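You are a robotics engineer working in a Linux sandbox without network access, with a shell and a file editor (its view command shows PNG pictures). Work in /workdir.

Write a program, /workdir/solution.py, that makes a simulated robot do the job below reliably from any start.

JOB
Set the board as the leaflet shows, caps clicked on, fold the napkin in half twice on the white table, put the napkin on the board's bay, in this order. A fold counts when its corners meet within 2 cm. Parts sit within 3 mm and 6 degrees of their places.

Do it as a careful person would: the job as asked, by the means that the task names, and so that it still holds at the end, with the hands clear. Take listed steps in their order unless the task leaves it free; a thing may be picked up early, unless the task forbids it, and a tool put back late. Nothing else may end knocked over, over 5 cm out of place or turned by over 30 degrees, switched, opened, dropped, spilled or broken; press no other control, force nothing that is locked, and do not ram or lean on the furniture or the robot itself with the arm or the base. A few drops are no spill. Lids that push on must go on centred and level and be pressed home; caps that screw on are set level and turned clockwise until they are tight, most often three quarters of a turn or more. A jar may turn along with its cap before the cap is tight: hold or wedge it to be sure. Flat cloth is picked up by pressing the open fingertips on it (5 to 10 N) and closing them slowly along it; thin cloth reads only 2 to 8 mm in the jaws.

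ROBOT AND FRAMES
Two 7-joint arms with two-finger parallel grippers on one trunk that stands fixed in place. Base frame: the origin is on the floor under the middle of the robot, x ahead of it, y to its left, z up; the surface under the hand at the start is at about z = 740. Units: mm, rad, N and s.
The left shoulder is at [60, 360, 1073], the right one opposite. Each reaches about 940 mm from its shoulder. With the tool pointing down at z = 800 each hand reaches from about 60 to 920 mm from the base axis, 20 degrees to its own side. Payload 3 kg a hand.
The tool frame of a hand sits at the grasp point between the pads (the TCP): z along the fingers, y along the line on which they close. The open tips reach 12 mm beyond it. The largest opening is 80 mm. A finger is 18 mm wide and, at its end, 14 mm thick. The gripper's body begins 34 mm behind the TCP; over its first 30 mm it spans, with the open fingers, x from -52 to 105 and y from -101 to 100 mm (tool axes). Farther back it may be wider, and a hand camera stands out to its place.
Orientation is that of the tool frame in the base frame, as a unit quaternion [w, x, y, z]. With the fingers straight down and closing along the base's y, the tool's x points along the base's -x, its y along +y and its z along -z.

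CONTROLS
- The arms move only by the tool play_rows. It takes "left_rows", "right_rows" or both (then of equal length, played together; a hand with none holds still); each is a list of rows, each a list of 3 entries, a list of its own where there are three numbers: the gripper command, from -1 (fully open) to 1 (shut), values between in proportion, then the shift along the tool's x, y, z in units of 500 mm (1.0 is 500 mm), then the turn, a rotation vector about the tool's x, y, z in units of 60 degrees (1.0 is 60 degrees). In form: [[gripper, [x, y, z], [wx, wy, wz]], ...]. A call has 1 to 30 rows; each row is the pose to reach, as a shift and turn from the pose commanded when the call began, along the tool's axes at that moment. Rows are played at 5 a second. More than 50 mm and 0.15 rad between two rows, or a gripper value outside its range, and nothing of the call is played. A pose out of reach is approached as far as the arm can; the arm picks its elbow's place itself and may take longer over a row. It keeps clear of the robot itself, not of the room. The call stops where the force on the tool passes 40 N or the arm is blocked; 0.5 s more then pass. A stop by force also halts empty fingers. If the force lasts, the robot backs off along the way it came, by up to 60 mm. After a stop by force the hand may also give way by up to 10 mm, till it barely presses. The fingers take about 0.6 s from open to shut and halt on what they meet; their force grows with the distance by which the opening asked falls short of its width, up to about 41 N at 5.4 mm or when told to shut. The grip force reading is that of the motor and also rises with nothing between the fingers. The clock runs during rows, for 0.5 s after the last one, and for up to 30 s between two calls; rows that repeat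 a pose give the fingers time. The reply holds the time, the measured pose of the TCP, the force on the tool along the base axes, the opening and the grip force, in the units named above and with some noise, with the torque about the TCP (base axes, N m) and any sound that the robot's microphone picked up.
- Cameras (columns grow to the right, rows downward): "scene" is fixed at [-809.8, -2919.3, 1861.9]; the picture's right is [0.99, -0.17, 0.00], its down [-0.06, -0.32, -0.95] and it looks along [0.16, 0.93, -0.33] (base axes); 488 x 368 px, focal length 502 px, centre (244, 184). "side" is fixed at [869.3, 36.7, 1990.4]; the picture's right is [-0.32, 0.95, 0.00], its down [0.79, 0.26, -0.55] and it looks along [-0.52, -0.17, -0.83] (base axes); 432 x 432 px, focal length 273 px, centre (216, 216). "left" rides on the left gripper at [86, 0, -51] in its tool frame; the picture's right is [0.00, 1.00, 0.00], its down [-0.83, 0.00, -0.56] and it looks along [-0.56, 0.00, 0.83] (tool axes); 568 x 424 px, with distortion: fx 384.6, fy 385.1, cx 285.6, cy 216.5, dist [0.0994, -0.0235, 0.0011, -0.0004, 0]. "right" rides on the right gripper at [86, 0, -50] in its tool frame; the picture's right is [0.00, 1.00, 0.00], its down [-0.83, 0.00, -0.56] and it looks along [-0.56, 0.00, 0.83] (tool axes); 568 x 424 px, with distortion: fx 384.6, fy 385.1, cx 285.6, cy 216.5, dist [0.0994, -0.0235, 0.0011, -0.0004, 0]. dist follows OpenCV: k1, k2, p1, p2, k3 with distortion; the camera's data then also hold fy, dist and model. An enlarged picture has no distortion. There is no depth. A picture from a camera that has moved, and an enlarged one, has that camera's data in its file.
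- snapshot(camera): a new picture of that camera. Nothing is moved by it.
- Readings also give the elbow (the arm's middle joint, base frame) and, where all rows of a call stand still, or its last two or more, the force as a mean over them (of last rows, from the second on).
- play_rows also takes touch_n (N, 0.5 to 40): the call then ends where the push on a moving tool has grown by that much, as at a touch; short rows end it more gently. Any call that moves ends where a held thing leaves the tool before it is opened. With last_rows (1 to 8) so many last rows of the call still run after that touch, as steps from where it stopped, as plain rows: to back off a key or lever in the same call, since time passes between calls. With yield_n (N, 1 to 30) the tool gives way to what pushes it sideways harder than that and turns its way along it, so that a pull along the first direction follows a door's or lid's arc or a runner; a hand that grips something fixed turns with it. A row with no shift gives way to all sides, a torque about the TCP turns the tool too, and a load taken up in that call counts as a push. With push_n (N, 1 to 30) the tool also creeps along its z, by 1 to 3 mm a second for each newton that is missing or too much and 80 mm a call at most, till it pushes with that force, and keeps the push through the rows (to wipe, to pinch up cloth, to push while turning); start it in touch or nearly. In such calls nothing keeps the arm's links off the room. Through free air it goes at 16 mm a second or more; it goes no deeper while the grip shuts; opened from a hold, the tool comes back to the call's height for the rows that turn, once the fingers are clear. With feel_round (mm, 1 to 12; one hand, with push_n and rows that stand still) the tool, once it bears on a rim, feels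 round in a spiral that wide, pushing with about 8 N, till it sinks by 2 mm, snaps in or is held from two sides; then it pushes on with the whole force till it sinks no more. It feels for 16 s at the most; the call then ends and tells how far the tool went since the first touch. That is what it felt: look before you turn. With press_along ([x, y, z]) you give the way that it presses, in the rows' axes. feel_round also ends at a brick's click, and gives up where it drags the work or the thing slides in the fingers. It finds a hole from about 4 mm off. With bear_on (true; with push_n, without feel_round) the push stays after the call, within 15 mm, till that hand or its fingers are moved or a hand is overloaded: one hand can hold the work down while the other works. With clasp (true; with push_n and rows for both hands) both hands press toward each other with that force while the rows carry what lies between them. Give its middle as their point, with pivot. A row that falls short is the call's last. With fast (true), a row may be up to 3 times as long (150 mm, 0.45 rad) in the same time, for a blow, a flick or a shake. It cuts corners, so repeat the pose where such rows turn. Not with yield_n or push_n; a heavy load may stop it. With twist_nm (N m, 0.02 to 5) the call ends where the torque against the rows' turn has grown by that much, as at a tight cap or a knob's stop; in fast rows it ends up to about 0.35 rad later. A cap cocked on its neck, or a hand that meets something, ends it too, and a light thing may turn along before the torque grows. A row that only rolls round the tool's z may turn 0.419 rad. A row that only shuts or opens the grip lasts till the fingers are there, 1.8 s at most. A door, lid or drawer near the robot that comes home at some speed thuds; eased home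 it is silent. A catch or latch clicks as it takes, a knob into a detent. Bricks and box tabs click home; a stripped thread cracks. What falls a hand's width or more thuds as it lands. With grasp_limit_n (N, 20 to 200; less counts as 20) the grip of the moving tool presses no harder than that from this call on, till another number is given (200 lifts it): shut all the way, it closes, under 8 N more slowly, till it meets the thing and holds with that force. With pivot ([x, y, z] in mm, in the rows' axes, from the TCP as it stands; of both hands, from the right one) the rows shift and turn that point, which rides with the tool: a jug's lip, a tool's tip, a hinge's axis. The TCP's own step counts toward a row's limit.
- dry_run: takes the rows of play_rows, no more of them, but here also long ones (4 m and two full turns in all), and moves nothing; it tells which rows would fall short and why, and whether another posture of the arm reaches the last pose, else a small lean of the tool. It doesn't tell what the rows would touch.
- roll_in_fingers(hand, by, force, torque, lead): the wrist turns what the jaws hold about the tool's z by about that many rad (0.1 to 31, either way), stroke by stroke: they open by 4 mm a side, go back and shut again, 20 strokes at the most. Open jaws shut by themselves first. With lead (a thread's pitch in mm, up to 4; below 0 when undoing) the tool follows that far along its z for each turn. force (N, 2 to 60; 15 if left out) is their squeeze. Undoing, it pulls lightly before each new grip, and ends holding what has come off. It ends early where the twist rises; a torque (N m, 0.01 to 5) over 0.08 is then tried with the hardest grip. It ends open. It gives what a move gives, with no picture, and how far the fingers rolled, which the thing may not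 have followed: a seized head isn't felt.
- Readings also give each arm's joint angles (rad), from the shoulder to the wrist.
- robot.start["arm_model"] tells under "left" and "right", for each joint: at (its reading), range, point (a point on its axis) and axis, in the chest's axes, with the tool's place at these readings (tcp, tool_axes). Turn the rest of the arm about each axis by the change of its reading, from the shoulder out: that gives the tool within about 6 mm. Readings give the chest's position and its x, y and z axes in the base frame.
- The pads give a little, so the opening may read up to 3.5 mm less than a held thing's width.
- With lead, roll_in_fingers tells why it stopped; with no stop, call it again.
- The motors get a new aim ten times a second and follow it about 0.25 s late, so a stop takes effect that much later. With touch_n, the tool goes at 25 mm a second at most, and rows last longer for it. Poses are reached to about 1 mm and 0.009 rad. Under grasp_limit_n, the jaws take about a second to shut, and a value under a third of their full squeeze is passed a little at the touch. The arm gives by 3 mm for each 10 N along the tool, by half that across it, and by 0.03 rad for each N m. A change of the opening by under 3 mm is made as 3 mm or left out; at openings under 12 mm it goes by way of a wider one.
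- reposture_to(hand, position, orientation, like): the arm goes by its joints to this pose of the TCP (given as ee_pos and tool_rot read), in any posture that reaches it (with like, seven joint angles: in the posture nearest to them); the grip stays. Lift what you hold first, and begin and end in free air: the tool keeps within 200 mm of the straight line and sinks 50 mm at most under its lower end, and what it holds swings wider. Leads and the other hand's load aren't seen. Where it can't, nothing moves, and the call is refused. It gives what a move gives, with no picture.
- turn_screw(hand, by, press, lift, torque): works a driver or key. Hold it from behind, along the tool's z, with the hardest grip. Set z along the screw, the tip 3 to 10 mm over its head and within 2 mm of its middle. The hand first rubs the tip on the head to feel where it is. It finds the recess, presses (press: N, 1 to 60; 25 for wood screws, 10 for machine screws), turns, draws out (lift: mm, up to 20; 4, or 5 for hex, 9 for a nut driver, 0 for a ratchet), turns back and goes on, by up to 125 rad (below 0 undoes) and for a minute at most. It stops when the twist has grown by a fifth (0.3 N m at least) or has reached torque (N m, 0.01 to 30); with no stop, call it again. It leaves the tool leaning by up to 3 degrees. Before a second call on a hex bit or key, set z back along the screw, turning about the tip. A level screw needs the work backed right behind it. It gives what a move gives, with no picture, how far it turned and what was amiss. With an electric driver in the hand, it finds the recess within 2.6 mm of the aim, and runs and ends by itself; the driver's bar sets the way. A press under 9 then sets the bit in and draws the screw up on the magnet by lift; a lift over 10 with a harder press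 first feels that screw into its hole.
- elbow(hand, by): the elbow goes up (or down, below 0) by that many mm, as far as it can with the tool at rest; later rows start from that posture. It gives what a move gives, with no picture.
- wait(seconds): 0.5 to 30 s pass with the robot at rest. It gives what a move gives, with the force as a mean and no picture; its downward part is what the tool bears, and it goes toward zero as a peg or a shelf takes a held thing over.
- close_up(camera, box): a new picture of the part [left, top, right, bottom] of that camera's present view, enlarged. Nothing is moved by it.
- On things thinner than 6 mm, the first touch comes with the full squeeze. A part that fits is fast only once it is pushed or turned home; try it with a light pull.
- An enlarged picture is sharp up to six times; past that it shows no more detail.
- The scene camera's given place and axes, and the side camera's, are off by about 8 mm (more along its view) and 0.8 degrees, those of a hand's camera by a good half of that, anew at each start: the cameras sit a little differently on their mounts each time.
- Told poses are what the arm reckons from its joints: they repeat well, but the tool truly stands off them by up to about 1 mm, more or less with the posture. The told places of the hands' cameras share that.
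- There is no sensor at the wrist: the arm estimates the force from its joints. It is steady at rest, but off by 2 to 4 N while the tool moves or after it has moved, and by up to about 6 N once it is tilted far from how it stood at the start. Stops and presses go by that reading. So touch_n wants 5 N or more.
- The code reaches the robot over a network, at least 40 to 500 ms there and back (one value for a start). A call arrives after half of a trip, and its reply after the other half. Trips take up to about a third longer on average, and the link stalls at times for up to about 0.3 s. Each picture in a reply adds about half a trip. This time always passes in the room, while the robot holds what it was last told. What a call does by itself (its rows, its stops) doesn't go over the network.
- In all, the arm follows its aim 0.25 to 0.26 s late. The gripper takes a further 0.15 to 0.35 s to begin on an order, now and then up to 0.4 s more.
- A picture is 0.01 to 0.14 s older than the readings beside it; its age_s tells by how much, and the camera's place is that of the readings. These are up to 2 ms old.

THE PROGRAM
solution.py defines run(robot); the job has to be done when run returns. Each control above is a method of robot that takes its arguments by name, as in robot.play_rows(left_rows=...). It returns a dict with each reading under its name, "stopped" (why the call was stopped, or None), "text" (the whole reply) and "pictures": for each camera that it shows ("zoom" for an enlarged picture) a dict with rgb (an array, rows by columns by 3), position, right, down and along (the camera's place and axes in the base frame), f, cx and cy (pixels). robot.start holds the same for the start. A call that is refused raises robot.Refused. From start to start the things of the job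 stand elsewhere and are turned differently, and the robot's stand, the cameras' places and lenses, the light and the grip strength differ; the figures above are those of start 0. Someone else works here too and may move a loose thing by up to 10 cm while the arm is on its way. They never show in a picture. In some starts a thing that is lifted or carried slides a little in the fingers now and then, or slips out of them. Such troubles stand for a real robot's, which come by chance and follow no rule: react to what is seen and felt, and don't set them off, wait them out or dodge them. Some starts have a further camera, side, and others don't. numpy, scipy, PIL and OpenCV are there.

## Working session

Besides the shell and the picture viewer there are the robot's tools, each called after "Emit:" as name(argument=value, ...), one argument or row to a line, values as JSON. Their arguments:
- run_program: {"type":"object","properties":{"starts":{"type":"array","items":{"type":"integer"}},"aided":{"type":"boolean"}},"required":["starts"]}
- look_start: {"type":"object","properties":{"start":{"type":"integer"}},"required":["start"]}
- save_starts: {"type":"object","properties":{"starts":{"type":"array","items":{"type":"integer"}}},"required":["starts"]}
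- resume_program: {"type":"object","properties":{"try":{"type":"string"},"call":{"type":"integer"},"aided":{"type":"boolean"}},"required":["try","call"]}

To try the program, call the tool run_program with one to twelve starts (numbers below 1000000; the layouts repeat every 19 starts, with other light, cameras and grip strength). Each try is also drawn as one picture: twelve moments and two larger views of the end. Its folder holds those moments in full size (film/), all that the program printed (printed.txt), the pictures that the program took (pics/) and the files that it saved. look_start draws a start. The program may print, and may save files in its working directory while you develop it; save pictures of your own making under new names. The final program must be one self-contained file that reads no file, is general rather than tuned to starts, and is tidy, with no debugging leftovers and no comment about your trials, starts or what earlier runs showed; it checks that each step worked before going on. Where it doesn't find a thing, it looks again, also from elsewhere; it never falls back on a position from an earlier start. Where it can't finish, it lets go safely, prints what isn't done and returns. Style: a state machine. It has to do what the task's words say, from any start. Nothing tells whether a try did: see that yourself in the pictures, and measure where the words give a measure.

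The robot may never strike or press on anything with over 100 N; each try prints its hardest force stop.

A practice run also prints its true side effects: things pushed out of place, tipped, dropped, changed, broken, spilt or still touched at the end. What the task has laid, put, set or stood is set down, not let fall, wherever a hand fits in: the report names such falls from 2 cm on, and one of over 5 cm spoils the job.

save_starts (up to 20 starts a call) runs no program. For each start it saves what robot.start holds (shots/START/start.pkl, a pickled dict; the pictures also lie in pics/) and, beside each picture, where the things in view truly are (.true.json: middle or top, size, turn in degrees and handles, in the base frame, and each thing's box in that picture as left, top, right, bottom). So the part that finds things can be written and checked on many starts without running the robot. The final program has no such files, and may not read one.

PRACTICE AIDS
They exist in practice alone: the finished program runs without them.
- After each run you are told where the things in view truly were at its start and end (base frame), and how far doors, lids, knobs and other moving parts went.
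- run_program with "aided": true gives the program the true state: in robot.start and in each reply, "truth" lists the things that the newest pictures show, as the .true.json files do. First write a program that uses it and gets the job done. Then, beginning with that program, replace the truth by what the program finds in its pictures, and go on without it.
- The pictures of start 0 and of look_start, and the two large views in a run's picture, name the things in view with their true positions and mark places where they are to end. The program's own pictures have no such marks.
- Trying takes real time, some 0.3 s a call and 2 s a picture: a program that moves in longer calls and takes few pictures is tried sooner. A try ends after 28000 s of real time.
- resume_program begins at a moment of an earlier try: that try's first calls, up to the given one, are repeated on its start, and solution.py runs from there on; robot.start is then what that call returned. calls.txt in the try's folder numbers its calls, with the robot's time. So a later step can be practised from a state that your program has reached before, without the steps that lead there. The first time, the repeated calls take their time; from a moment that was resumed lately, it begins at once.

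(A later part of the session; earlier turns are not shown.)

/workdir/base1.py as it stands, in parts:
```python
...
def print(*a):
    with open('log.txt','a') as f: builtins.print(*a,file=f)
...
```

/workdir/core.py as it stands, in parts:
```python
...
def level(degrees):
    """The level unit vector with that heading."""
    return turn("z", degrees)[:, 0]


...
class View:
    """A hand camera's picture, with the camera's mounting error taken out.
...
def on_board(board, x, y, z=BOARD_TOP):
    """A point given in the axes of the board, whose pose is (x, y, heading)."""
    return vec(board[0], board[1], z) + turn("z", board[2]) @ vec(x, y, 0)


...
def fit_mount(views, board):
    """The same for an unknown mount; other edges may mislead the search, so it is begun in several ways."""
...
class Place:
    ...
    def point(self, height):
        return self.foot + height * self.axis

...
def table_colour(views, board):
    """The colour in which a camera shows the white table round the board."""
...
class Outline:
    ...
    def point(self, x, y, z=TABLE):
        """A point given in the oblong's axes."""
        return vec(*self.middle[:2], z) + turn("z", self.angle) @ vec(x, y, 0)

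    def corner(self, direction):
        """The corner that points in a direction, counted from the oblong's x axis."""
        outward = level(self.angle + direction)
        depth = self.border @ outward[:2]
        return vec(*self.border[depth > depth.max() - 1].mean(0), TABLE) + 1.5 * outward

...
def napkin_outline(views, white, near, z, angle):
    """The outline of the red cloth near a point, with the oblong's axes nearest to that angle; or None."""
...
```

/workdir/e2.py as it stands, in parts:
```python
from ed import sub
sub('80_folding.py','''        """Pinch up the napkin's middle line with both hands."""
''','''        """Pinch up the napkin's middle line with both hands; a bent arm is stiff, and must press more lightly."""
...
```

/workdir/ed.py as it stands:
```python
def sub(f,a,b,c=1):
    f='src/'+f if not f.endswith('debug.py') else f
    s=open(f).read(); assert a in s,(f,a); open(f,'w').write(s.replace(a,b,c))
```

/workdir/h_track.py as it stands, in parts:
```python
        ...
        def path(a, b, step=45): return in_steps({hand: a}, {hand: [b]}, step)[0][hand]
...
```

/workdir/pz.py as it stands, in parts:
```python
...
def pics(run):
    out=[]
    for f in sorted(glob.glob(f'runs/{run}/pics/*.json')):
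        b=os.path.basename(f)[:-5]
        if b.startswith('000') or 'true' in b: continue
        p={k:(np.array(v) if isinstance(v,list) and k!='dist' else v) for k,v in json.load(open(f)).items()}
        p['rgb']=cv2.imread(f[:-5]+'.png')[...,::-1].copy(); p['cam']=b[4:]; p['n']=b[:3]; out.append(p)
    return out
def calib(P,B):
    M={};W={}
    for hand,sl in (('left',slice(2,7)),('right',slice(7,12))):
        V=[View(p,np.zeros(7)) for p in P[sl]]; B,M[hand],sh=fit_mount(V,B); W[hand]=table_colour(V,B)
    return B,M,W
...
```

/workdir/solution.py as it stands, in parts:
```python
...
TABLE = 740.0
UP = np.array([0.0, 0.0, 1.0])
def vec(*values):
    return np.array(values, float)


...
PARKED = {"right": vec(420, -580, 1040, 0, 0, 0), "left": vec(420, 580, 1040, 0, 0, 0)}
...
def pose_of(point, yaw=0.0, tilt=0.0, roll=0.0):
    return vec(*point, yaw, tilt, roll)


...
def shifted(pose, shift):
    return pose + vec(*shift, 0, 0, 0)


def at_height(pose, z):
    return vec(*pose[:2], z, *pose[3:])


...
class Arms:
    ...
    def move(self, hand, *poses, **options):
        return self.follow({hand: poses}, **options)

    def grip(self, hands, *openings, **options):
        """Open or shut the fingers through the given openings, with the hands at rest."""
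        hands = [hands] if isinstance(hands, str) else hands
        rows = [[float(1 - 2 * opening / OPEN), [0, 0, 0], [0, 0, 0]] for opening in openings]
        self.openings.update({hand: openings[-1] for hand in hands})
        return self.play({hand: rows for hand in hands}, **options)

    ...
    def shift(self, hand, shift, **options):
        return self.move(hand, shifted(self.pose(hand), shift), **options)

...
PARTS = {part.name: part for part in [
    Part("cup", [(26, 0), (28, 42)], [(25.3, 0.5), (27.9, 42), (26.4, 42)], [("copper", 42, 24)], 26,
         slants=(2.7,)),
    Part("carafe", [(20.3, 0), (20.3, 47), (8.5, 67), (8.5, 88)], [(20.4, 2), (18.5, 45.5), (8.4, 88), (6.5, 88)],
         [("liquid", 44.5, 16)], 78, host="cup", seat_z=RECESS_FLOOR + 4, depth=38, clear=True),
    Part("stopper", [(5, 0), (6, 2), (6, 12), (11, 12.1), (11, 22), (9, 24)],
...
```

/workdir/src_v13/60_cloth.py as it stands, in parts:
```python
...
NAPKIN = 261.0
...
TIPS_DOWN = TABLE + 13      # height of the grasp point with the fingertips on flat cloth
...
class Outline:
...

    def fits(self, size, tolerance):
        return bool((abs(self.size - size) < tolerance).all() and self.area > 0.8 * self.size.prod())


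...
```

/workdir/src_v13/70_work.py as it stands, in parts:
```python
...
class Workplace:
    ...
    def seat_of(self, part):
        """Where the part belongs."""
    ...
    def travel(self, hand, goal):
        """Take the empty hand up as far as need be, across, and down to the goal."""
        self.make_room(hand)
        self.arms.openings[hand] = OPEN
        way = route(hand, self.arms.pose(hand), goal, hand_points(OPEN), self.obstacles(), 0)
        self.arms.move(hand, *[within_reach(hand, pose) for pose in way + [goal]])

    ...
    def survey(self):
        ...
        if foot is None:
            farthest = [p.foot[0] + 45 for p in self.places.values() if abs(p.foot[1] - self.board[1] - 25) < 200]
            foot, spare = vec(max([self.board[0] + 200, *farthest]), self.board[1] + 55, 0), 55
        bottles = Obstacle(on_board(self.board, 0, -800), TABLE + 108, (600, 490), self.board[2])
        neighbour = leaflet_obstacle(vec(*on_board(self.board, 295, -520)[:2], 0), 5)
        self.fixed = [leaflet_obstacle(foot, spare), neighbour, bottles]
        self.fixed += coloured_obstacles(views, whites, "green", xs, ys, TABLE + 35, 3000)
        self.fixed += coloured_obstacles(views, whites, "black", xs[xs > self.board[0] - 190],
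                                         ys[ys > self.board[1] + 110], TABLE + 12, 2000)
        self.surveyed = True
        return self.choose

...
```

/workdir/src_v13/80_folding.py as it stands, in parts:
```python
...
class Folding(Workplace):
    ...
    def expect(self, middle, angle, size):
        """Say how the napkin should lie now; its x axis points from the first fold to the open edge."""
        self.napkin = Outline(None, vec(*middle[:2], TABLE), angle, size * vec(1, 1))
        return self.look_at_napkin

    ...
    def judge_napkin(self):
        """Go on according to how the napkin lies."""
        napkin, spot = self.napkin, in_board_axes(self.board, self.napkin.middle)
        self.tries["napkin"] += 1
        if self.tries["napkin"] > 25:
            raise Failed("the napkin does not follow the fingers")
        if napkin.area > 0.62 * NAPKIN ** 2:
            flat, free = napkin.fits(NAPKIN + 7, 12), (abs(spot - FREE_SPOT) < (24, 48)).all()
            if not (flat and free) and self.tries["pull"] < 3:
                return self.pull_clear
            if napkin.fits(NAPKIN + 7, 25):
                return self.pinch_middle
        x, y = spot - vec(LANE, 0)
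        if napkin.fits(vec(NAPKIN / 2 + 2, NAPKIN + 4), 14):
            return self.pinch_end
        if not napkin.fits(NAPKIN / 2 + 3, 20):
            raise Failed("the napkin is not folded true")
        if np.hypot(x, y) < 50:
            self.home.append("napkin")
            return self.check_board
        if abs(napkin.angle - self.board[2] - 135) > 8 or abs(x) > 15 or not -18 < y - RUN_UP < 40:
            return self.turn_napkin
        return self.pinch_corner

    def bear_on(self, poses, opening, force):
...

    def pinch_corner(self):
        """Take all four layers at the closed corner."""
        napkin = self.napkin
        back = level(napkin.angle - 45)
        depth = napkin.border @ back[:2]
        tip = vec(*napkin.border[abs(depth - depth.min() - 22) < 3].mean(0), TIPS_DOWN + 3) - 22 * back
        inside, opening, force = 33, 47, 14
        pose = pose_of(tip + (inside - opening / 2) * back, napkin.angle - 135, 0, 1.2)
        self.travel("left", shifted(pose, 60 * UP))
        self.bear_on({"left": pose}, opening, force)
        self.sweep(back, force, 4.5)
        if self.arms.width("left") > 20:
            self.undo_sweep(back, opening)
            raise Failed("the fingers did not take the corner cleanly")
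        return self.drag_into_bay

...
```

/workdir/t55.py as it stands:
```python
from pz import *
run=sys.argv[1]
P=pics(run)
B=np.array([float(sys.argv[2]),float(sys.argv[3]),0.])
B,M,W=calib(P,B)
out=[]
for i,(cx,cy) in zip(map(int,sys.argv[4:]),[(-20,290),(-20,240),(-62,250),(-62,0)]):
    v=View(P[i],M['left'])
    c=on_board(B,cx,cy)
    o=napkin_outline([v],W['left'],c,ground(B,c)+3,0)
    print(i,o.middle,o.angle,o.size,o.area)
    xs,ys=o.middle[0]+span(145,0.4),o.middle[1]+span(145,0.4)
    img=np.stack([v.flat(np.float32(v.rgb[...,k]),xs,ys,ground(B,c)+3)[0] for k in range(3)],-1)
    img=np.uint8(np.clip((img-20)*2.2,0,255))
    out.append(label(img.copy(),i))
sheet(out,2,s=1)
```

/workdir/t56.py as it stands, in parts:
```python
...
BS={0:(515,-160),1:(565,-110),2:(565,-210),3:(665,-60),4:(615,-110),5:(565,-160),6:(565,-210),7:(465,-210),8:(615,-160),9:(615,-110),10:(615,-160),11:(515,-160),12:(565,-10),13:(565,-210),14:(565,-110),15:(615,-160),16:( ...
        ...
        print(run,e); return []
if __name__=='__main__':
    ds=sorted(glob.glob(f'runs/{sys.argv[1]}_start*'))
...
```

View /workdir/v/b.png

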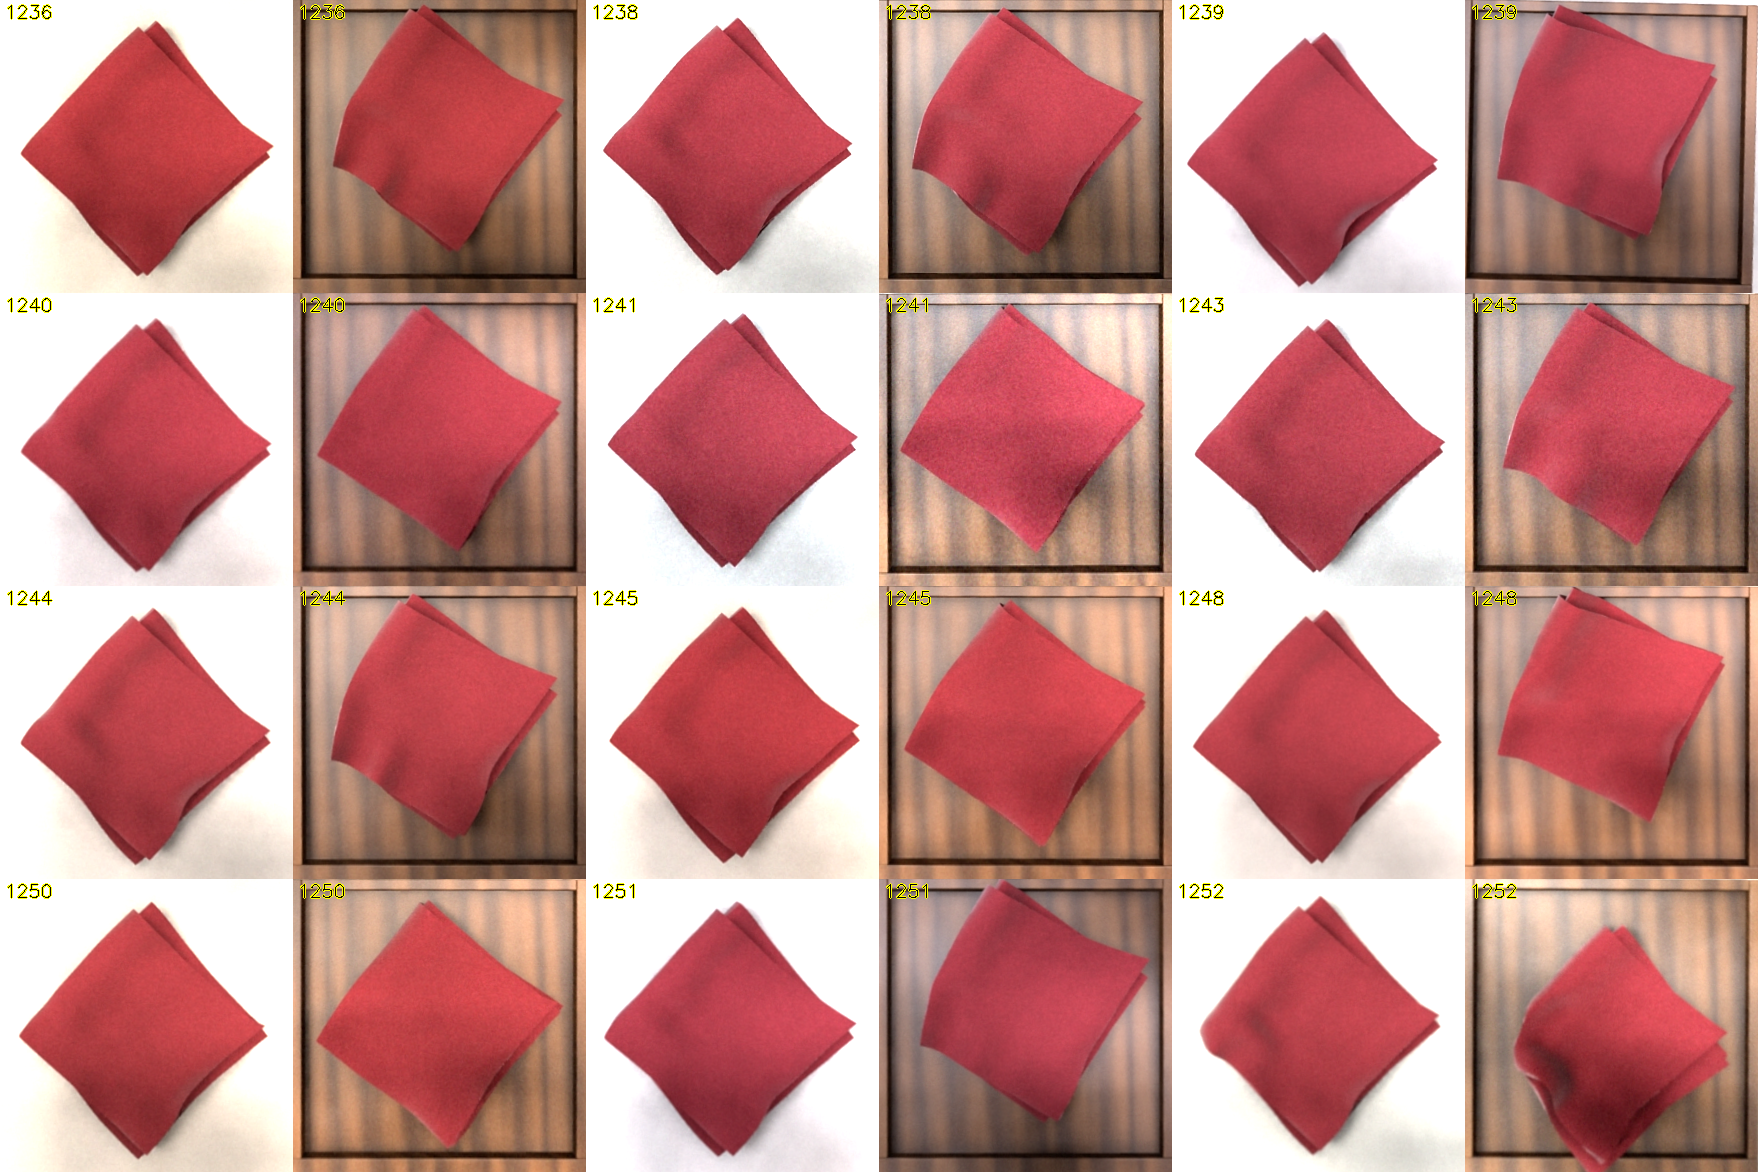

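View /workdir/v/a.png

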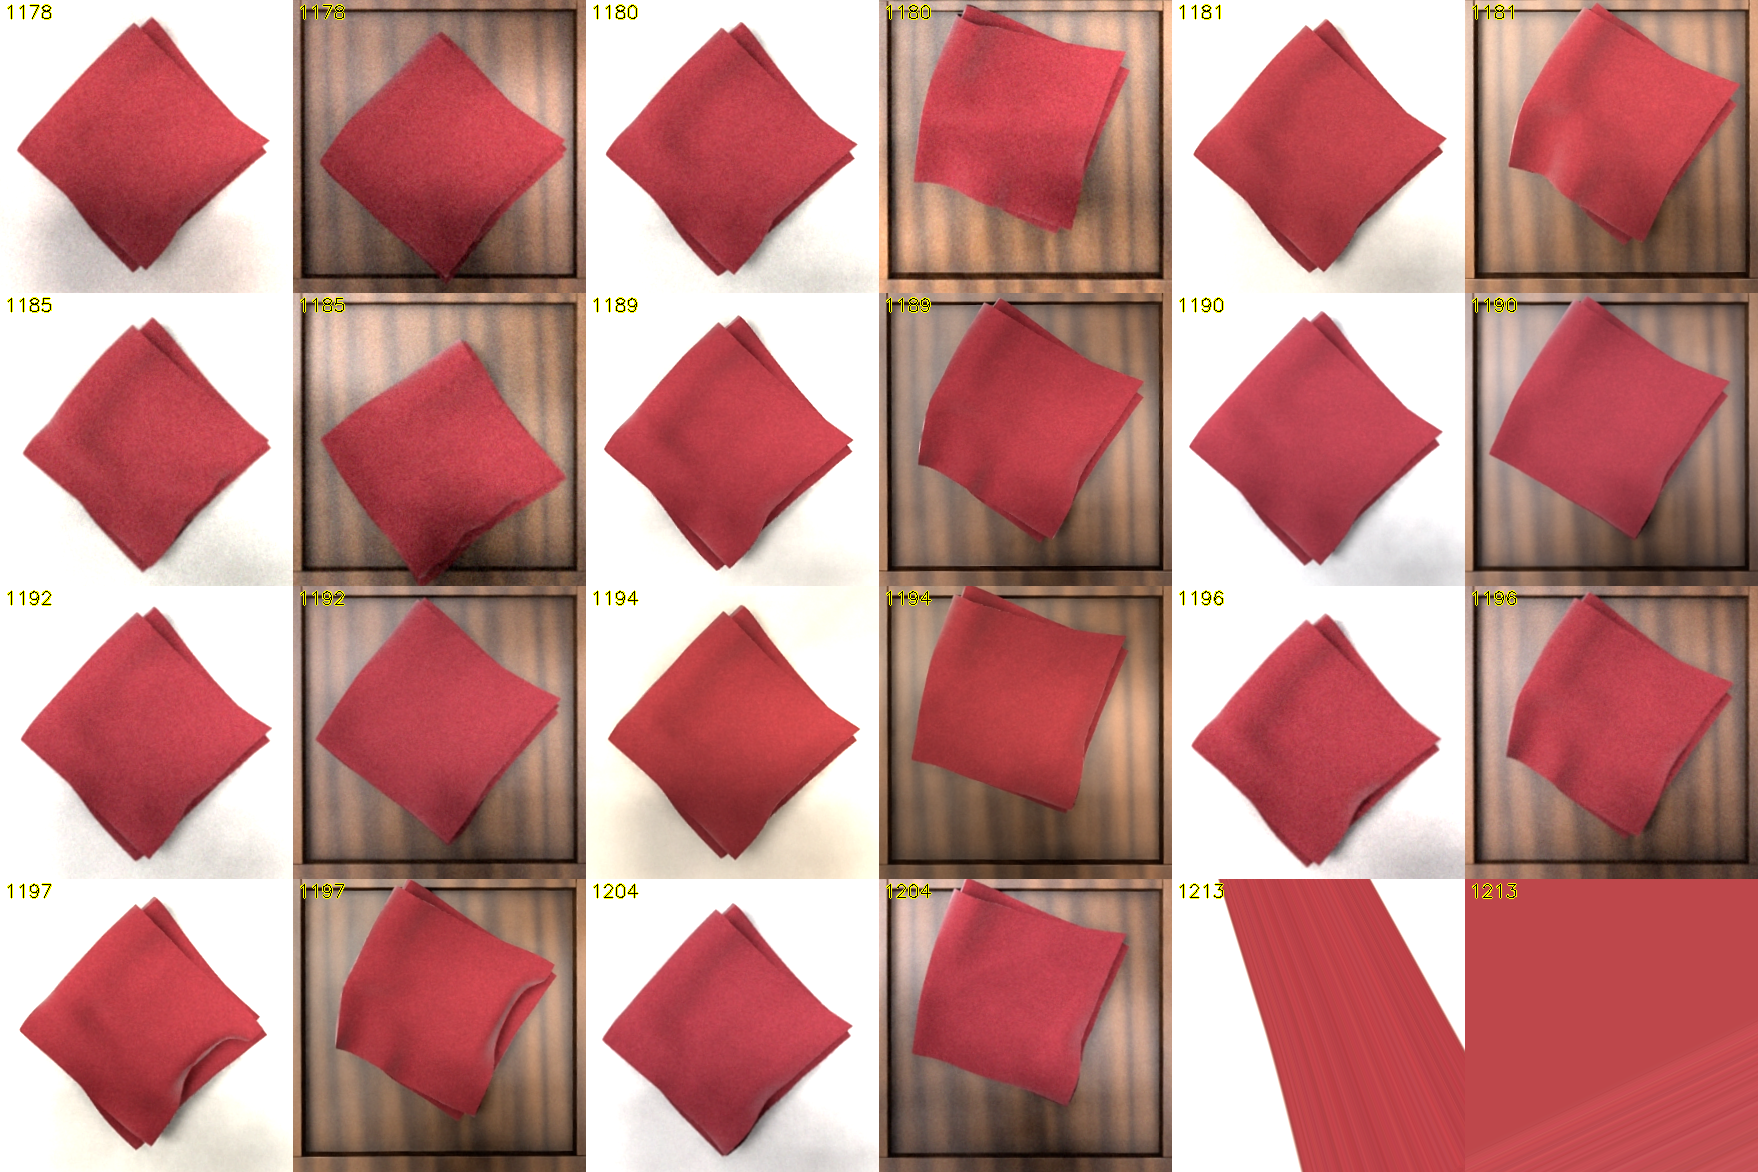

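```bash
cd /workdir; cat h_fold.py; cat build.sh; cat debug.py | head -60; grep -n snapshot runs/060_start1252/calls.txt | tail -8; tail -50 runs/060_start1252/calls.txt | head -32; cat > t57.py <<'E'
from t56 import *
def two(d):
    run=os.path.basename(d); st=int(run.split('start')[1])
    P=pics(run); B=np.array([*BS[st%19],0.])
    try:
        V=[View(p,np.zeros(7)) for p in P[2:7]]; B,M,sh=fit_mount(V,B); W=table_colour(V,B)
        L=[p for p in P if p['cam']=='left']
        r=[]
        for p,(cx,cy),a in ((L[-5],(-30,230),0),(L[-3],(-62,250),135)):
            v=View(p,M); c=on_board(B,cx,cy)
            o=napkin_outline([v],W,c,743,B[2]+a)
            out=level(o.angle+135); d=o.border@out[:2]
            gap=(o.point(-o.size[0]/2,o.size[1]/2)-o.corner(135))@out
            w=[np.ptp(o.border[abs(d-d.max()+k)<0.8]@level(o.angle+45)[:2]) for k in (4,6,8,12)]
            r.append((o.size,round(gap,1),np.array(w)))
        return st,r,B,M,W
    except Exception as e:
        return st,str(e),0,0,0
if __name__=='__main__':
    ds=sorted(sum((glob.glob(f'runs/{r}_start*') for r in sys.argv[1:]),[]))
    with Pool(4) as p: R=p.map(two,ds)
    for st,r,B,M,W in R:
        print(st,r)
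        if st==1252: print(repr(B.tolist()),repr(M.tolist()),repr(W.tolist()))
E
python t57.py 053 055 060
```

```text
HOOK0 = HOOK
def HOOK(job):
    HOOK0(job); self = job; P = job.P
    if 'forces' in P:
        def pinch_middle():
            log('STATE pinch_middle'); job.tries['napkin'] = 0
            arms, napkin = self.arms, self.napkin
            middle = np.mean([napkin.corner(direction) for direction in (45, 135, 225, 315)], 0)
            self.bring_both(middle, napkin.angle)
            for f, tilt in P['forces']:
                poses = self.side_by_side(middle, napkin.angle, TIPS_DOWN); poses['left'][4] = tilt; poses['left'][2] += 9 * abs(np.sin(np.radians(tilt))) - 12 * (1 - np.cos(np.radians(tilt)))
                self.bear_on(poses, 48, f); s0 = arms.reading['stopped']; f0 = arms.reading['left_contact_force'][2]
                s1 = arms.grip(HANDS, 0, 0, push_n=f, grasp_limit_n=200)
                log('RES', f, tilt, '!' if s0 else '', f0, '!' if s1 else '', arms.reading['left_contact_force'][2], [arms.width(h) for h in HANDS])
                arms.grip_pushing(HANDS, 5, 20, 40, 54, 60)
                self.move_both(middle, napkin.angle, TIPS_DOWN + 40, 30)
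            return None
        job.pinch_middle = pinch_middle
    if 'cure' in P:
        pinch0 = job.pinch_end
        def pinch_end():
            if job.tries['spoilt']: return pinch0()
            log('STATE spoil'); job.tries['spoilt'] = 1; W = P.get('wide', 68)
            left, right = self.napkin.corner(45), self.napkin.corner(-45)
            along = unit(left - right)
            point = left + 63 * np.cross(UP, along) + (5 - W / 2) * along
            pose = at_height(pose_of(point, heading(along) - 90, 0, -1.2), TIPS_DOWN)
            self.travel("left", shifted(pose, 60 * UP))
            self.bear_on({"left": pose}, W, 8)
            self.sweep(-along, 8, 0); log('NOTE pinch_spoil', self.arms.width('left'))
            self.undo_sweep(-along, 53); self.arms.grip('left', 73, 73); self.arms.shift('left', 60 * UP, step=12)
            if P['cure'] == 'smooth': job.creased = True
            if P['cure'] == 'accept': job.tries['end'] = 4
            return job.look_at_napkin
        job.pinch_end = pinch_end
#!/bin/bash
# build.sh final | build.sh [hook files]
cd /workdir; cat src/*.py > core.py
if [ "$1" = final ]; then cp core.py solution.py; else
python - "$@" <<'P'
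import sys,re
s=open('core.py').read(); names=''.join('return self.%s\n'%n for n in set(re.findall(r'return self\.(\w+)\n',s)))
open('solution.py','w').write(s+'\nSOURCE = %r\n'%names+open('debug.py').read()+''.join(open(f).read() for f in sys.argv[1:]))
P
fi; python -c "import solution"


# ---- development only
import builtins, pickle, time, traceback, os, re
np.set_printoptions(suppress=True, precision=1, linewidth=220)
def log(*a):
    with open('log.txt', 'a') as f: builtins.print(*a, file=f)
def variant():
    m = re.search(r'start(\d+)', os.getcwd()); return int(m.group(1)) if m else -1
class Spy:
    def __init__(s, r): s.r = r; s.start = r.start; s.Refused = r.Refused; s.n = 0; s.t0 = time.time(); s.job = None; s.truth = {}; s.state = ''
    def __getattr__(s, name):
        def call(**k):
            o = getattr(s.r, name)(**k)
            T = {t['name']: t for t in o.get('truth', [])}; s.truth.update(T)
            if name in ('snapshot', 'close_up'):
                s.n += 1; j = s.job
                o['state'] = {a: b for a, b in j.arms.reading.items() if a not in ('pictures', 'truth', 'text')}; o['cam'] = k['camera']
                o['job'] = dict(state=s.state, mounts=j.mounts, whites=j.whites, board=j.board, places={k: (v.foot, v.axis) for k, v in j.places.items()}, held=j.held and (j.held.foot, j.held.axis), part=j.part and j.part.name, poses={h: j.arms.pose(h) for h in HANDS})
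                pickle.dump(o, open('snap%03d.pkl' % s.n, 'wb')); t = T.get(FULL.get(j.part and j.part.name))
                log('  SHOT', s.n, k['camera'], s.state, *([t['centre'], 'tilt', t.get('tilt')] if t else []), *([np.int32(T['napkin']['own_corners']).tolist()] if 'napkin' in T and len(j.home) >= 7 else []))
            elif name == 'dry_run':
                if 'every row' not in o['text']: log('  dry', o['text'][:200])
            else:
                hs = [h for h in HANDS if h + '_rows' in k or k.get('hand') == h]
                log('  t=%.1f' % o['time'], [len(k.get(h + '_rows', [])) for h in hs][:1], {a: b for a, b in k.items() if 'rows' not in a} or '', *[f"{h[0]} {o[h+'_ee_pos']} F={o[h+'_contact_force']} T={o[h+'_torque']} w={o[h+'_grip_width']} gf={o[h+'_gripper_force']}" for h in hs], *(['STOP ' + o['stopped']] if o['stopped'] else []))
                for l in o['text'].split('\n'):
                    if not l.startswith(('time', 'left_', 'right_', 'chest', 'right joints', 'left joints', 'stopped', 'stops so')): log('     >', l)
            return o
        return call
FULL = {'cup': 'copper cup', 'carafe': 'small carafe', 'stopper': 'carafe stopper', 'glass': 'small martini glass', 'dish': 'olive dish', 'atomiser': 'vermouth atomiser', 'cap': 'atomiser cap'}
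STATES = re.findall(r'return self\.(\w+)\n', SOURCE) + ['find_board', 'recover', 'finish', 'check_board', 'look_at_napkin', 'choose']
def wrap(name):
    f = getattr(Job, name)
    def g(self):
        spy = self.arms.robot; spy.state = name
        log('STATE', name, self.part.name if self.part else '', 't=%.0f real=%.0f' % (self.arms.reading['time'], time.time() - spy.t0))
        try: n = f(self)
        except Exception as e:
            log('FAIL', name, repr(e), [self.arms.width(h) for h in HANDS] if 'pinch' in name else '')
            if not isinstance(e, Failed): log(traceback.format_exc())
            raise
        if name.startswith('pinch'): log('NOTE', name, [self.arms.width(h) for h in HANDS] if 'middle' in name else self.arms.width('left'))
        if name == 'look_at_napkin' and self.napkin: k = self.napkin; log('NOTE', name, k.middle[:2], '%.1f' % k.angle, k.size, '%.2f' % (k.area / k.size.prod()))
        if name == 'calibrate': log('NOTE', self.board, {h: m.round() for h, m in self.mounts.items()})
        if name == 'survey': log('NOTE', {k: np.int32(v.foot[:2].round()).tolist() for k, v in self.places.items()}, [(o.middle[:2].round().tolist(), np.round(o.half).tolist(), round(o.angle)) for o in self.fixed[:1] + self.fixed[3:]])
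        if name == 'choose' and n.__name__ == 'approach': log('NOTE', self.part.name, self.plan.hand, self.plan.pick[:5], self.plan.put[:5], self.plan.final, '%.0f' % self.plan.cost)
        return n
    g.__name__ = name; setattr(Job, name, g)
for _n in set(STATES):
    if callable(getattr(Job, _n, None)): wrap(_n)
def watch(owner, name, tell):
    f = owner[name] if isinstance(owner, dict) else getattr(owner, name)
    def g(*a, **k):
        r = f(*a, **k); t = tell(r, *a)
        if t: log('NOTE', name, *t)
        return r
    owner.__setitem__(name, g) if isinstance(owner, dict) else setattr(owner, name, g)
watch(globals(), 'scan', lambda r, views, white, part, *a: [part.name] + [x for s, p in r[:3] for x in ('%.2f' % s, p.point(part.height / 2), p.axis)])
watch(Job, 'refresh', lambda r, self, part, view, reach: [part.name, r, self.places[part.name].foot, '%.2f' % match(view, part, self.places[part.name].foot, self.places[part.name].axis, np.zeros((1, 3)), 0.2)[0]])
405:405 657.3 s snapshot
420:420 688.0 s snapshot
424:424 694.1 s snapshot
431:431 707.2 s snapshot
435:435 712.1 s snapshot
449:449 737.6 s snapshot
453:453 746.9 s snapshot
456:456 750.4 s snapshot
408 663.8 s play_rows
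409 665.0 s play_rows
410 666.3 s play_rows
411 670.9 s play_rows
412 672.7 s play_rows
413 674.1 s play_rows
414 677.2 s play_rows
415 679.0 s play_rows
416 680.4 s play_rows
417 682.7 s play_rows
418 687.0 s play_rows
419 687.9 s play_rows
420 688.0 s snapshot
421 691.7 s play_rows
422 693.0 s play_rows
423 694.0 s play_rows
424 694.1 s snapshot
425 695.4 s play_rows
426 696.8 s play_rows
427 701.1 s play_rows
428 702.5 s play_rows
429 706.1 s play_rows
430 707.1 s play_rows
431 707.2 s snapshot
432 709.7 s play_rows
433 711.0 s play_rows
434 712.0 s play_rows
435 712.1 s snapshot
436 713.4 s play_rows
437 714.8 s play_rows
438 718.5 s play_rows
439 719.8 s play_rows
1103 [(array([140.6, 135. ]), np.float64(7.1), array([12.7, 18.4, 21.2, 29. ])), (array([138. , 135.3]), np.float64(6.2), array([13., 17., 21., 29.]))]
1106 [(array([141., 136.]), np.float64(8.8), array([12.7, 17. , 21.2, 28.3])), (array([138.3, 138. ]), np.float64(7.9), array([12., 17., 22., 29.]))]
1107 [(array([137.3, 137.3]), np.float64(7.1), array([13.5, 17.7, 21.3, 29.7])), (array([136.9, 135. ]), np.float64(5.6), array([11., 16., 20., 28.]))]
1108 [(array([141., 133.]), np.float64(6.1), array([10.6, 14.1, 19.8, 30.4])), (array([138.2, 133.9]), np.float64(6.2), array([13., 16., 21., 30.]))]
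1109 [(array([135. , 137.8]), np.float64(20.5), array([26.2, 29.1, 34.7, 46.1])), (array([136.1, 137.5]), np.float64(21.7), array([27., 32., 35., 45.]))]
1110 [(array([139., 133.]), np.float64(8.7), array([12.7, 17. , 21.2, 28.3])), (array([137.5, 136.9]), np.float64(9.4), array([13., 17., 20., 28.]))]
1111 [(array([137.3, 134.5]), np.float64(7.2), array([13.5, 17.7, 21.3, 29. ])), (array([136.7, 134.7]), np.float64(7.2), array([12., 19., 23., 30.]))]
1112 [(array([137.3, 133.5]), np.float64(6.6), array([12. , 16.3, 18.4, 26.2])), (array([137.5, 133.8]), np.float64(7.5), array([12., 15., 20., 28.]))]
1115 [(array([141.4, 132.9]), np.float64(8.4), array([13.4, 17.7, 21.2, 29. ])), (array([137.8, 134.4]), np.float64(7.4), array([14. , 18. , 22. , 30.1]))]
1117 [(array([141., 133.]), np.float64(6.8), array([11.3, 17. , 21.2, 28.3])), (array([137.7, 134.6]), np.float64(6.2), array([11., 17., 21., 27.]))]
1118 [(array([87.3, 94.6]), np.float64(6.8), array([18. , 23. , 25.8, 35. ])), (array([86.9, 95.4]), np.float64(25.8), array([ 5.8,  9.1, 12.2, 72.9]))]
1119 [(array([136.8, 134.4]), np.float64(6.0), array([12. , 16.3, 21.3, 28.3])), (array([136.1, 133.9]), np.float64(5.4), array([13., 17., 22., 29.]))]
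1178 [(array([142., 133.]), np.float64(6.8), array([12. , 15.6, 19.8, 29.7])), (array([139.3, 133.8]), np.float64(6.6), array([12., 16., 20., 30.]))]
1180 [(array([142., 134.]), np.float64(8.0), array([12. , 17. , 21.2, 28.3])), (array([140.2, 134.6]), np.float64(7.9), array([13., 18., 22., 30.]))]
1181 [(array([141., 135.]), np.float64(8.0), array([11.3, 15.6, 21.2, 28.3])), (array([139.6, 135.4]), np.float64(7.2), array([11., 16., 21., 29.]))]
1185 [(array([135.7, 137.5]), np.float64(9.8), array([13.5, 17.7, 20.5, 26.9])), (array([136.1, 133.5]), np.float64(6.6), array([12., 15., 20., 27.]))]
1189 [(array([142., 135.]), np.float64(9.4), array([12.7, 18.4, 21.9, 28.3])), (array([139.6, 135.6]), np.float64(8.9), array([14., 19., 23., 30.]))]
1190 [(array([142., 135.]), np.float64(8.0), array([12.7, 17. , 22.6, 29.7])), (array([138.9, 135.4]), np.float64(6.2), array([12., 17., 21., 30.]))]
1192 [(array([141., 134.]), np.float64(8.2), array([11.3, 17. , 21.2, 29.7])), (array([139.1, 133.9]), np.float64(7.6), array([13., 18., 22., 30.]))]
1194 [(array([140.3, 134.9]), np.float64(7.5), array([11.3, 15.6, 19.8, 27.6])), (array([140.4, 133.9]), np.float64(7.5), array([13., 17., 22., 30.]))]
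1196 [(array([140.3, 134.8]), np.float64(8.0), array([12.7, 17. , 19.8, 27.6])), (array([137.9, 134.4]), np.float64(7.0), array([13., 17., 22., 30.]))]
1197 [(array([140.3, 133.9]), np.float64(6.4), array([12. , 17. , 21.2, 27.6])), (array([138.3, 134.2]), np.float64(6.2), array([14., 17., 22., 29.]))]
1204 [(array([137.4, 133.2]), np.float64(6.4), array([13.5, 17.7, 21.3, 29.7])), (array([137.5, 133.2]), np.float64(6.7), array([13., 17., 23., 30.]))]
1213 [(array([270.6, 262.9]), np.float64(-0.2), array([ 7.7,  9.9, 14.1, 19.8])), (array([135.3,  71.3]), np.float64(46.9), array([12.7, 18.4, 24. , 33.2]))]
1236 [(array([141.3, 133. ]), np.float64(5.5), array([11.3, 15.6, 19.8, 27.6])), (array([138.2, 135.2]), np.float64(6.5), array([12., 18., 23., 30.]))]
1238 [(array([141., 134.]), np.float64(8.8), array([12.7, 16.3, 21.2, 28.3])), (array([137.9, 137.9]), np.float64(9.4), array([13. , 17.1, 21. , 29. ]))]
1239 [(array([141. , 134.5]), np.float64(8.5), array([12. , 16.3, 19.8, 28.3])), (array([138.1, 135.3]), np.float64(7.7), array([15., 19., 22., 30.]))]
1240 [(array([141., 134.]), np.float64(7.3), array([12.7, 17. , 21.2, 27.6])), (array([137.7, 135.2]), np.float64(7.1), array([13., 17., 21., 29.]))]
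1241 [(array([142., 134.]), np.float64(7.5), array([11.3, 15.6, 21.2, 28.3])), (array([139.3, 133.9]), np.float64(6.8), array([12., 15., 19., 29.]))]
1243 [(array([138. , 133.4]), np.float64(6.2), array([13.5, 17.7, 21.3, 28.3])), (array([137.5, 133.9]), np.float64(6.4), array([13., 16., 21., 28.]))]
1244 [(array([141., 134.]), np.float64(7.5), array([12.7, 17. , 21.2, 27.6])), (array([139.8, 135.3]), np.float64(9.0), array([13., 17., 22., 28.]))]
1245 [(array([137.8, 138.9]), np.float64(8.8), array([13.5, 17. , 20.5, 26.2])), (array([140.4, 135.3]), np.float64(9.0), array([13., 18., 21., 29.]))]
1248 [(array([139., 134.]), np.float64(5.9), array([11.3, 15.6, 19.8, 26.9])), (array([137.5, 133.5]), np.float64(6.1), array([12., 16., 20., 29.]))]
1250 [(array([138.5, 132. ]), np.float64(6.3), array([11.3, 15.6, 21.2, 28.3])), (array([137.7, 133.2]), np.float64(7.1), array([12., 17., 21., 29.]))]
1251 [(array([141., 136.]), np.float64(8.0), array([14.1, 17. , 21.2, 29.7])), (array([139.9, 135.3]), np.float64(8.0), array([14., 18., 22., 31.]))]
1252 [(array([136.5, 138.6]), np.float64(12.2), array([19.8, 24.1, 27.7, 36.9])), (array([136.8, 136.1]), np.float64(13.5), array([20., 25., 29., 36.]))]
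[513.9392273237775, -209.5649885444627, -0.3295685999028199] [3.159951627135178, 2.476832442339233, -3.3863740741319552, 3.601105570027447, -4.818524017521602, -2.5215477663741424, -3.8334332465292045] [162.2197265625, 160.171875, 153.515625]
```

```bash
cd /workdir; sed -n 60,100p debug.py; python - <<'E'
from pz import *
for run,B in (('060_start1252',(515,-210)),('053_start1109',(465,-210))):
    B,M,W=calib(pics(run),np.array([*B,0.]))
    print(run,B.tolist(),{h:m.round(3).tolist() for h,m in M.items()},{h:m.round(1).tolist() for h,m in W.items()})
E
grep -n snapshot runs/053_start1109/calls.txt | tail -8; python t55.py 053_start1109 465 -210 -9 -7 -5 -3
```

```text
watch(Job, 'refresh', lambda r, self, part, view, reach: [part.name, r, self.places[part.name].foot, '%.2f' % match(view, part, self.places[part.name].foot, self.places[part.name].axis, np.zeros((1, 3)), 0.2)[0]])
watch(Job, 'measure_hold', lambda r, self, *a: [self.part.name, 'shift', self.held.foot - self.gripped.foot, 'swing', np.degrees(self.held.axis - self.gripped.axis), 'board', self.board])
watch(Job, 'has_sunk', lambda r, self: [self.part.name, r, (self.arms.pose(self.plan.hand) - self.over_goal(0))[:3]])
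def run(robot):
    spy = Spy(robot); spy.job = Job(spy)
    try: HOOK(spy.job); spy.job.run()
    except Exception: log(traceback.format_exc()); builtins.print(traceback.format_exc()[-500:])
def HOOK(job): pass
060_start1252 [513.410086402111, -211.16628372115858, -0.04838225191708457] {'left': [3.16, 2.477, -3.386, 3.601, -4.819, -2.522, -3.833], 'right': [-0.677, 0.157, -12.298, -8.862, 2.669, -3.476, 3.095]} {'left': [162.1999969482422, 160.1999969482422, 153.5], 'right': [174.8000030517578, 175.8000030517578, 166.1999969482422]}
053_start1109 [465.1726423245962, -210.14357104543282, 0.09786978540327643] {'left': [2.791, 1.402, -3.968, -7.369, 1.54, -0.055, -0.615], 'right': [-0.551, 2.441, 9.005, -6.434, -7.73, -5.864, 2.269]} {'left': [147.3000030517578, 145.6999969482422, 147.1999969482422], 'right': [148.6999969482422, 150.10000610351562, 154.0]}
353:353 691.9 s snapshot
367:367 730.5 s snapshot
371:371 737.5 s snapshot
378:378 752.1 s snapshot
382:382 757.9 s snapshot
396:396 790.6 s snapshot
401:401 802.8 s snapshot
404:404 807.0 s snapshot
-9 [473.3  76.3 740. ] -0.6636199951171875 [135.3 267.4] 32187.5
-7 [475.3   8.8 740. ] -3.5763320922851562 [135.5 137.4] 15889.5
-5 [405.   36.5 740. ] -45.0 [136.1 136.8] 16113.5
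-3 [ 400.7 -218.8  740. ] -32.90523910522461 [137.4 134.2] 16020.0
```

View /workdir/v/a.png

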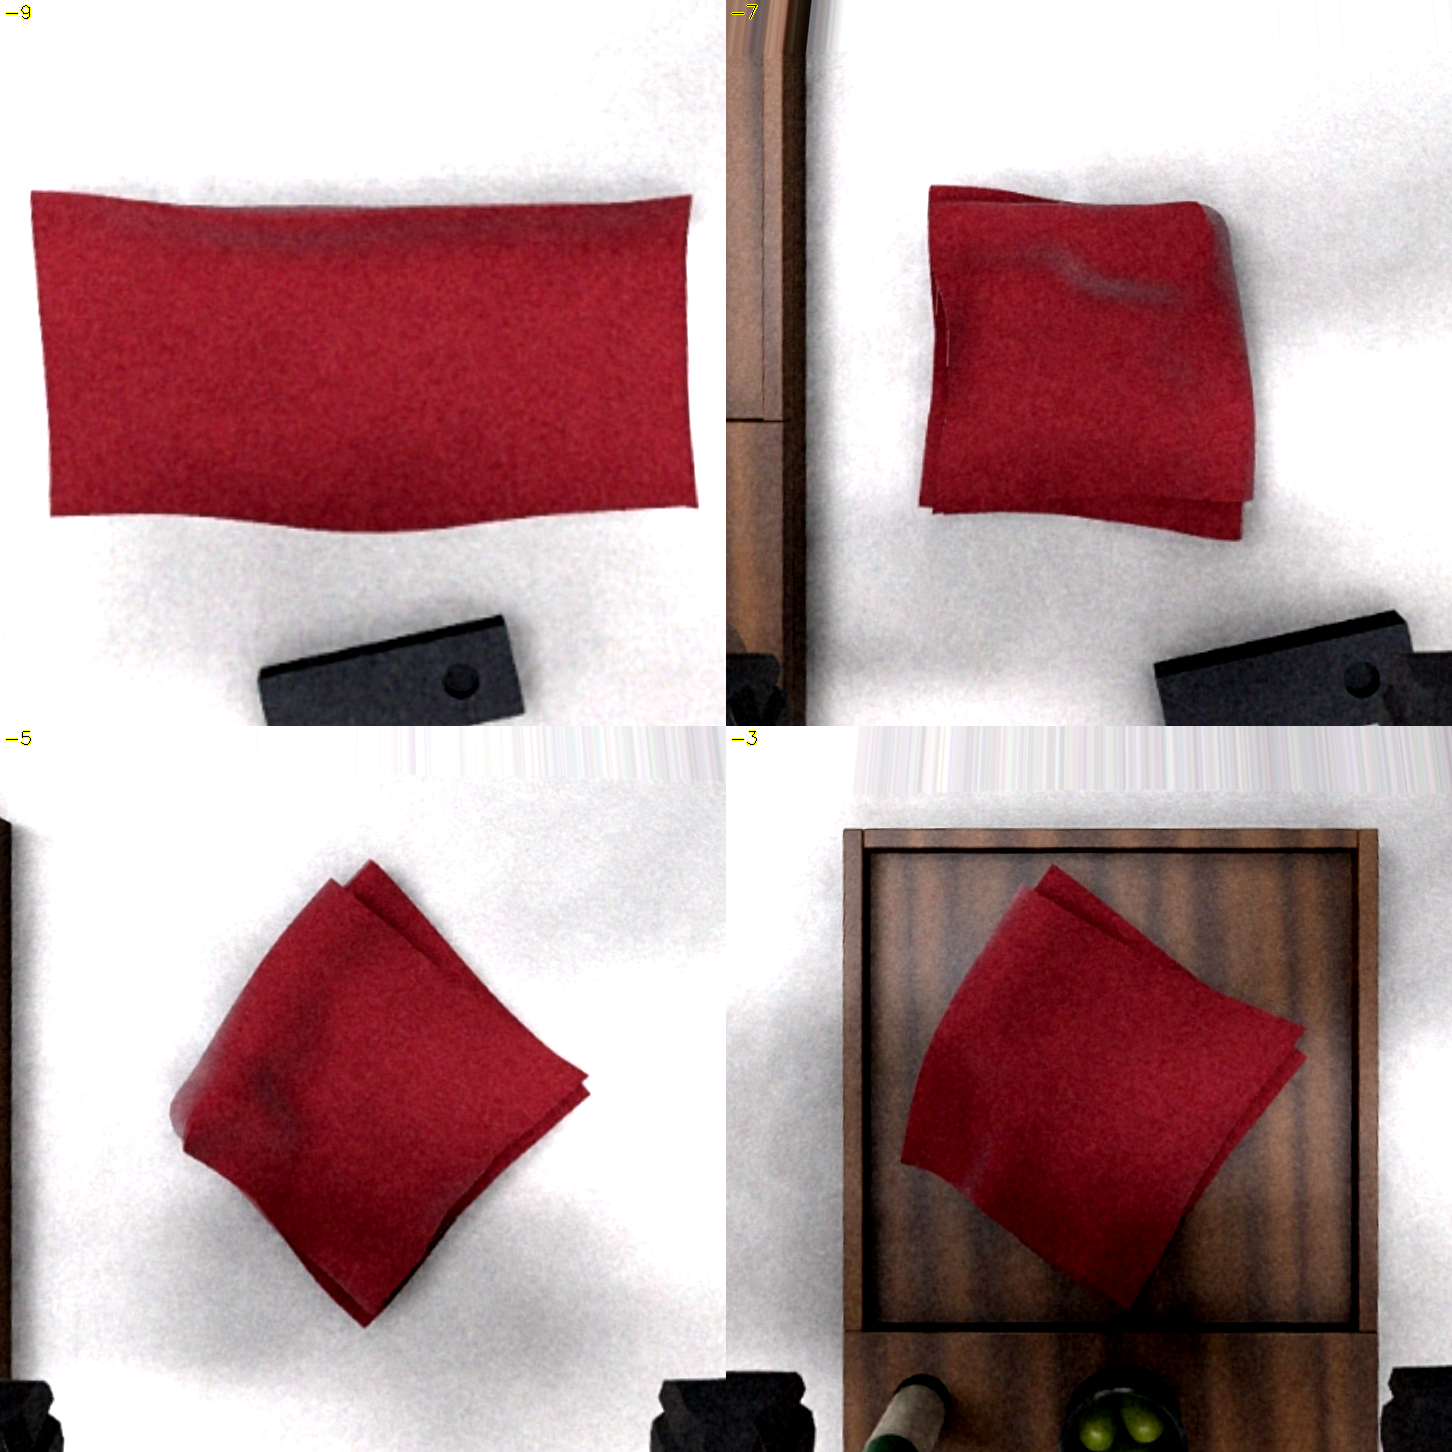

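```bash
cd /workdir; python - <<'E'
from ed import sub
sub('60_cloth.py','''    def fits(self, size, tolerance):''','''    def blunt(self, direction):
        """Whether that corner looks cut off, as it does when its tip stands up."""
        depth, across = (self.border @ level(self.angle + direction + angle)[:2] for angle in (0, 90))
        return np.ptp(across[depth > depth.max() - 6.5]) > 21

    def fits(self, size, tolerance):''')
sub('80_folding.py','''            return self.turn_napkin
        return self.pinch_corner
''','''            return self.turn_napkin
        return self.flatten_corner if napkin.blunt(135) and self.tries["flatten"] < 2 else self.pinch_corner
''')
sub('80_folding.py','''    def pinch_corner(self):''','''    def flatten_corner(self):
        """Stroke the closed corner outward with the shut fingers, and press it down."""
        arms, napkin = self.arms, self.napkin
        self.tries["flatten"] += 1
        back = level(napkin.angle - 45)
        pose = at_height(pose_of(napkin.corner(135) + 8 * back, napkin.angle - 135), TIPS_DOWN + 4)
        self.travel("left", shifted(pose, 60 * UP + 15 * back))
        arms.grip("left", 0, 0)
        arms.move("left", shifted(pose, 15 * UP + 15 * back), shifted(pose, 5 * UP), pose, step=5)
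        arms.grip("left", *[0] * 6, push_n=8)
        arms.shift("left", 60 * UP, step=8)
        return self.look_at_napkin

    def pinch_corner(self):''')
sub('70_work.py','''ys[ys > self.board[1] + 110], TABLE + 12, 2000)''','''ys[ys > self.board[1] + 110], TABLE + 22, 2000)''')
E
cat > h_res.py <<'E'
def HOOK(job):
    job.board = vec(513.9, -209.6, -0.33)
    job.mounts = {'left': np.array([3.16, 2.477, -3.386, 3.601, -4.819, -2.522, -3.833]), 'right': np.array([-0.677, 0.157, -12.298, -8.862, 2.669, -3.476, 3.095])}
    job.whites = {'left': vec(162.2, 160.2, 153.5), 'right': vec(174.8, 175.8, 166.2)}
    for p in PARTS.values():
        job.places[p.name] = job.seat_of(p); job.home.append(p.name)
    job.surveyed = True
    job.expect(vec(452, 38), 135, NAPKIN / 2)
    job.arms.yaws['right'] = PARKED['right'][3]
    job.find_board = job.look_at_napkin
    job.check_board = lambda: None
E
python - <<'E'
s=open('/workdir/t57.py').read()
s=s.replace("r.append((o.size,round(gap,1),np.array(w)))","dd,ac=(o.border@level(o.angle+135+a_)[:2] for a_ in (0,90)); r.append((round(float(np.ptp(ac[dd>dd.max()-6.5])),1),bool(o.blunt(135))))").replace("        if st==1252","        if 0")
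open('/workdir/t57.py','w').write(s)
E
./build.sh final; cp solution.py /tmp/v14_try.py; python t57.py 053 055 060 | tr '\n' ';'; ./build.sh h_res.py
```

```text
1103 [(17.7, False), (17.0, False)];1106 [(17.0, False), (16.0, False)];1107 [(16.3, False), (16.0, False)];1108 [(14.1, False), (16.0, False)];1109 [(29.2, True), (32.0, True)];1110 [(17.0, False), (17.0, False)];1111 [(16.3, False), (17.0, False)];1112 [(14.9, False), (15.0, False)];1115 [(16.3, False), (17.0, False)];1117 [(17.0, False), (15.0, False)];1118 [(22.2, True), (8.6, False)];1119 [(14.9, False), (17.0, False)];1178 [(15.6, False), (16.0, False)];1180 [(17.0, False), (18.0, False)];1181 [(15.6, False), (16.0, False)];1185 [(17.0, False), (15.0, False)];1189 [(18.4, False), (17.0, False)];1190 [(17.0, False), (17.0, False)];1192 [(17.0, False), (18.0, False)];1194 [(15.6, False), (17.0, False)];1196 [(17.0, False), (17.0, False)];1197 [(17.0, False), (17.0, False)];1204 [(16.3, False), (17.0, False)];1213 [(9.3, False), (20.3, False)];1236 [(15.6, False), (17.0, False)];1238 [(16.3, False), (17.1, False)];1239 [(14.9, False), (18.0, False)];1240 [(17.0, False), (16.0, False)];1241 [(15.6, False), (15.0, False)];1243 [(16.3, False), (16.0, False)];1244 [(17.0, False), (17.0, False)];1245 [(16.3, False), (18.0, False)];1248 [(15.6, False), (16.0, False)];1250 [(15.6, False), (17.0, False)];1251 [(17.0, False), (18.0, False)];1252 [(23.4, True), (25.0, True)];
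```

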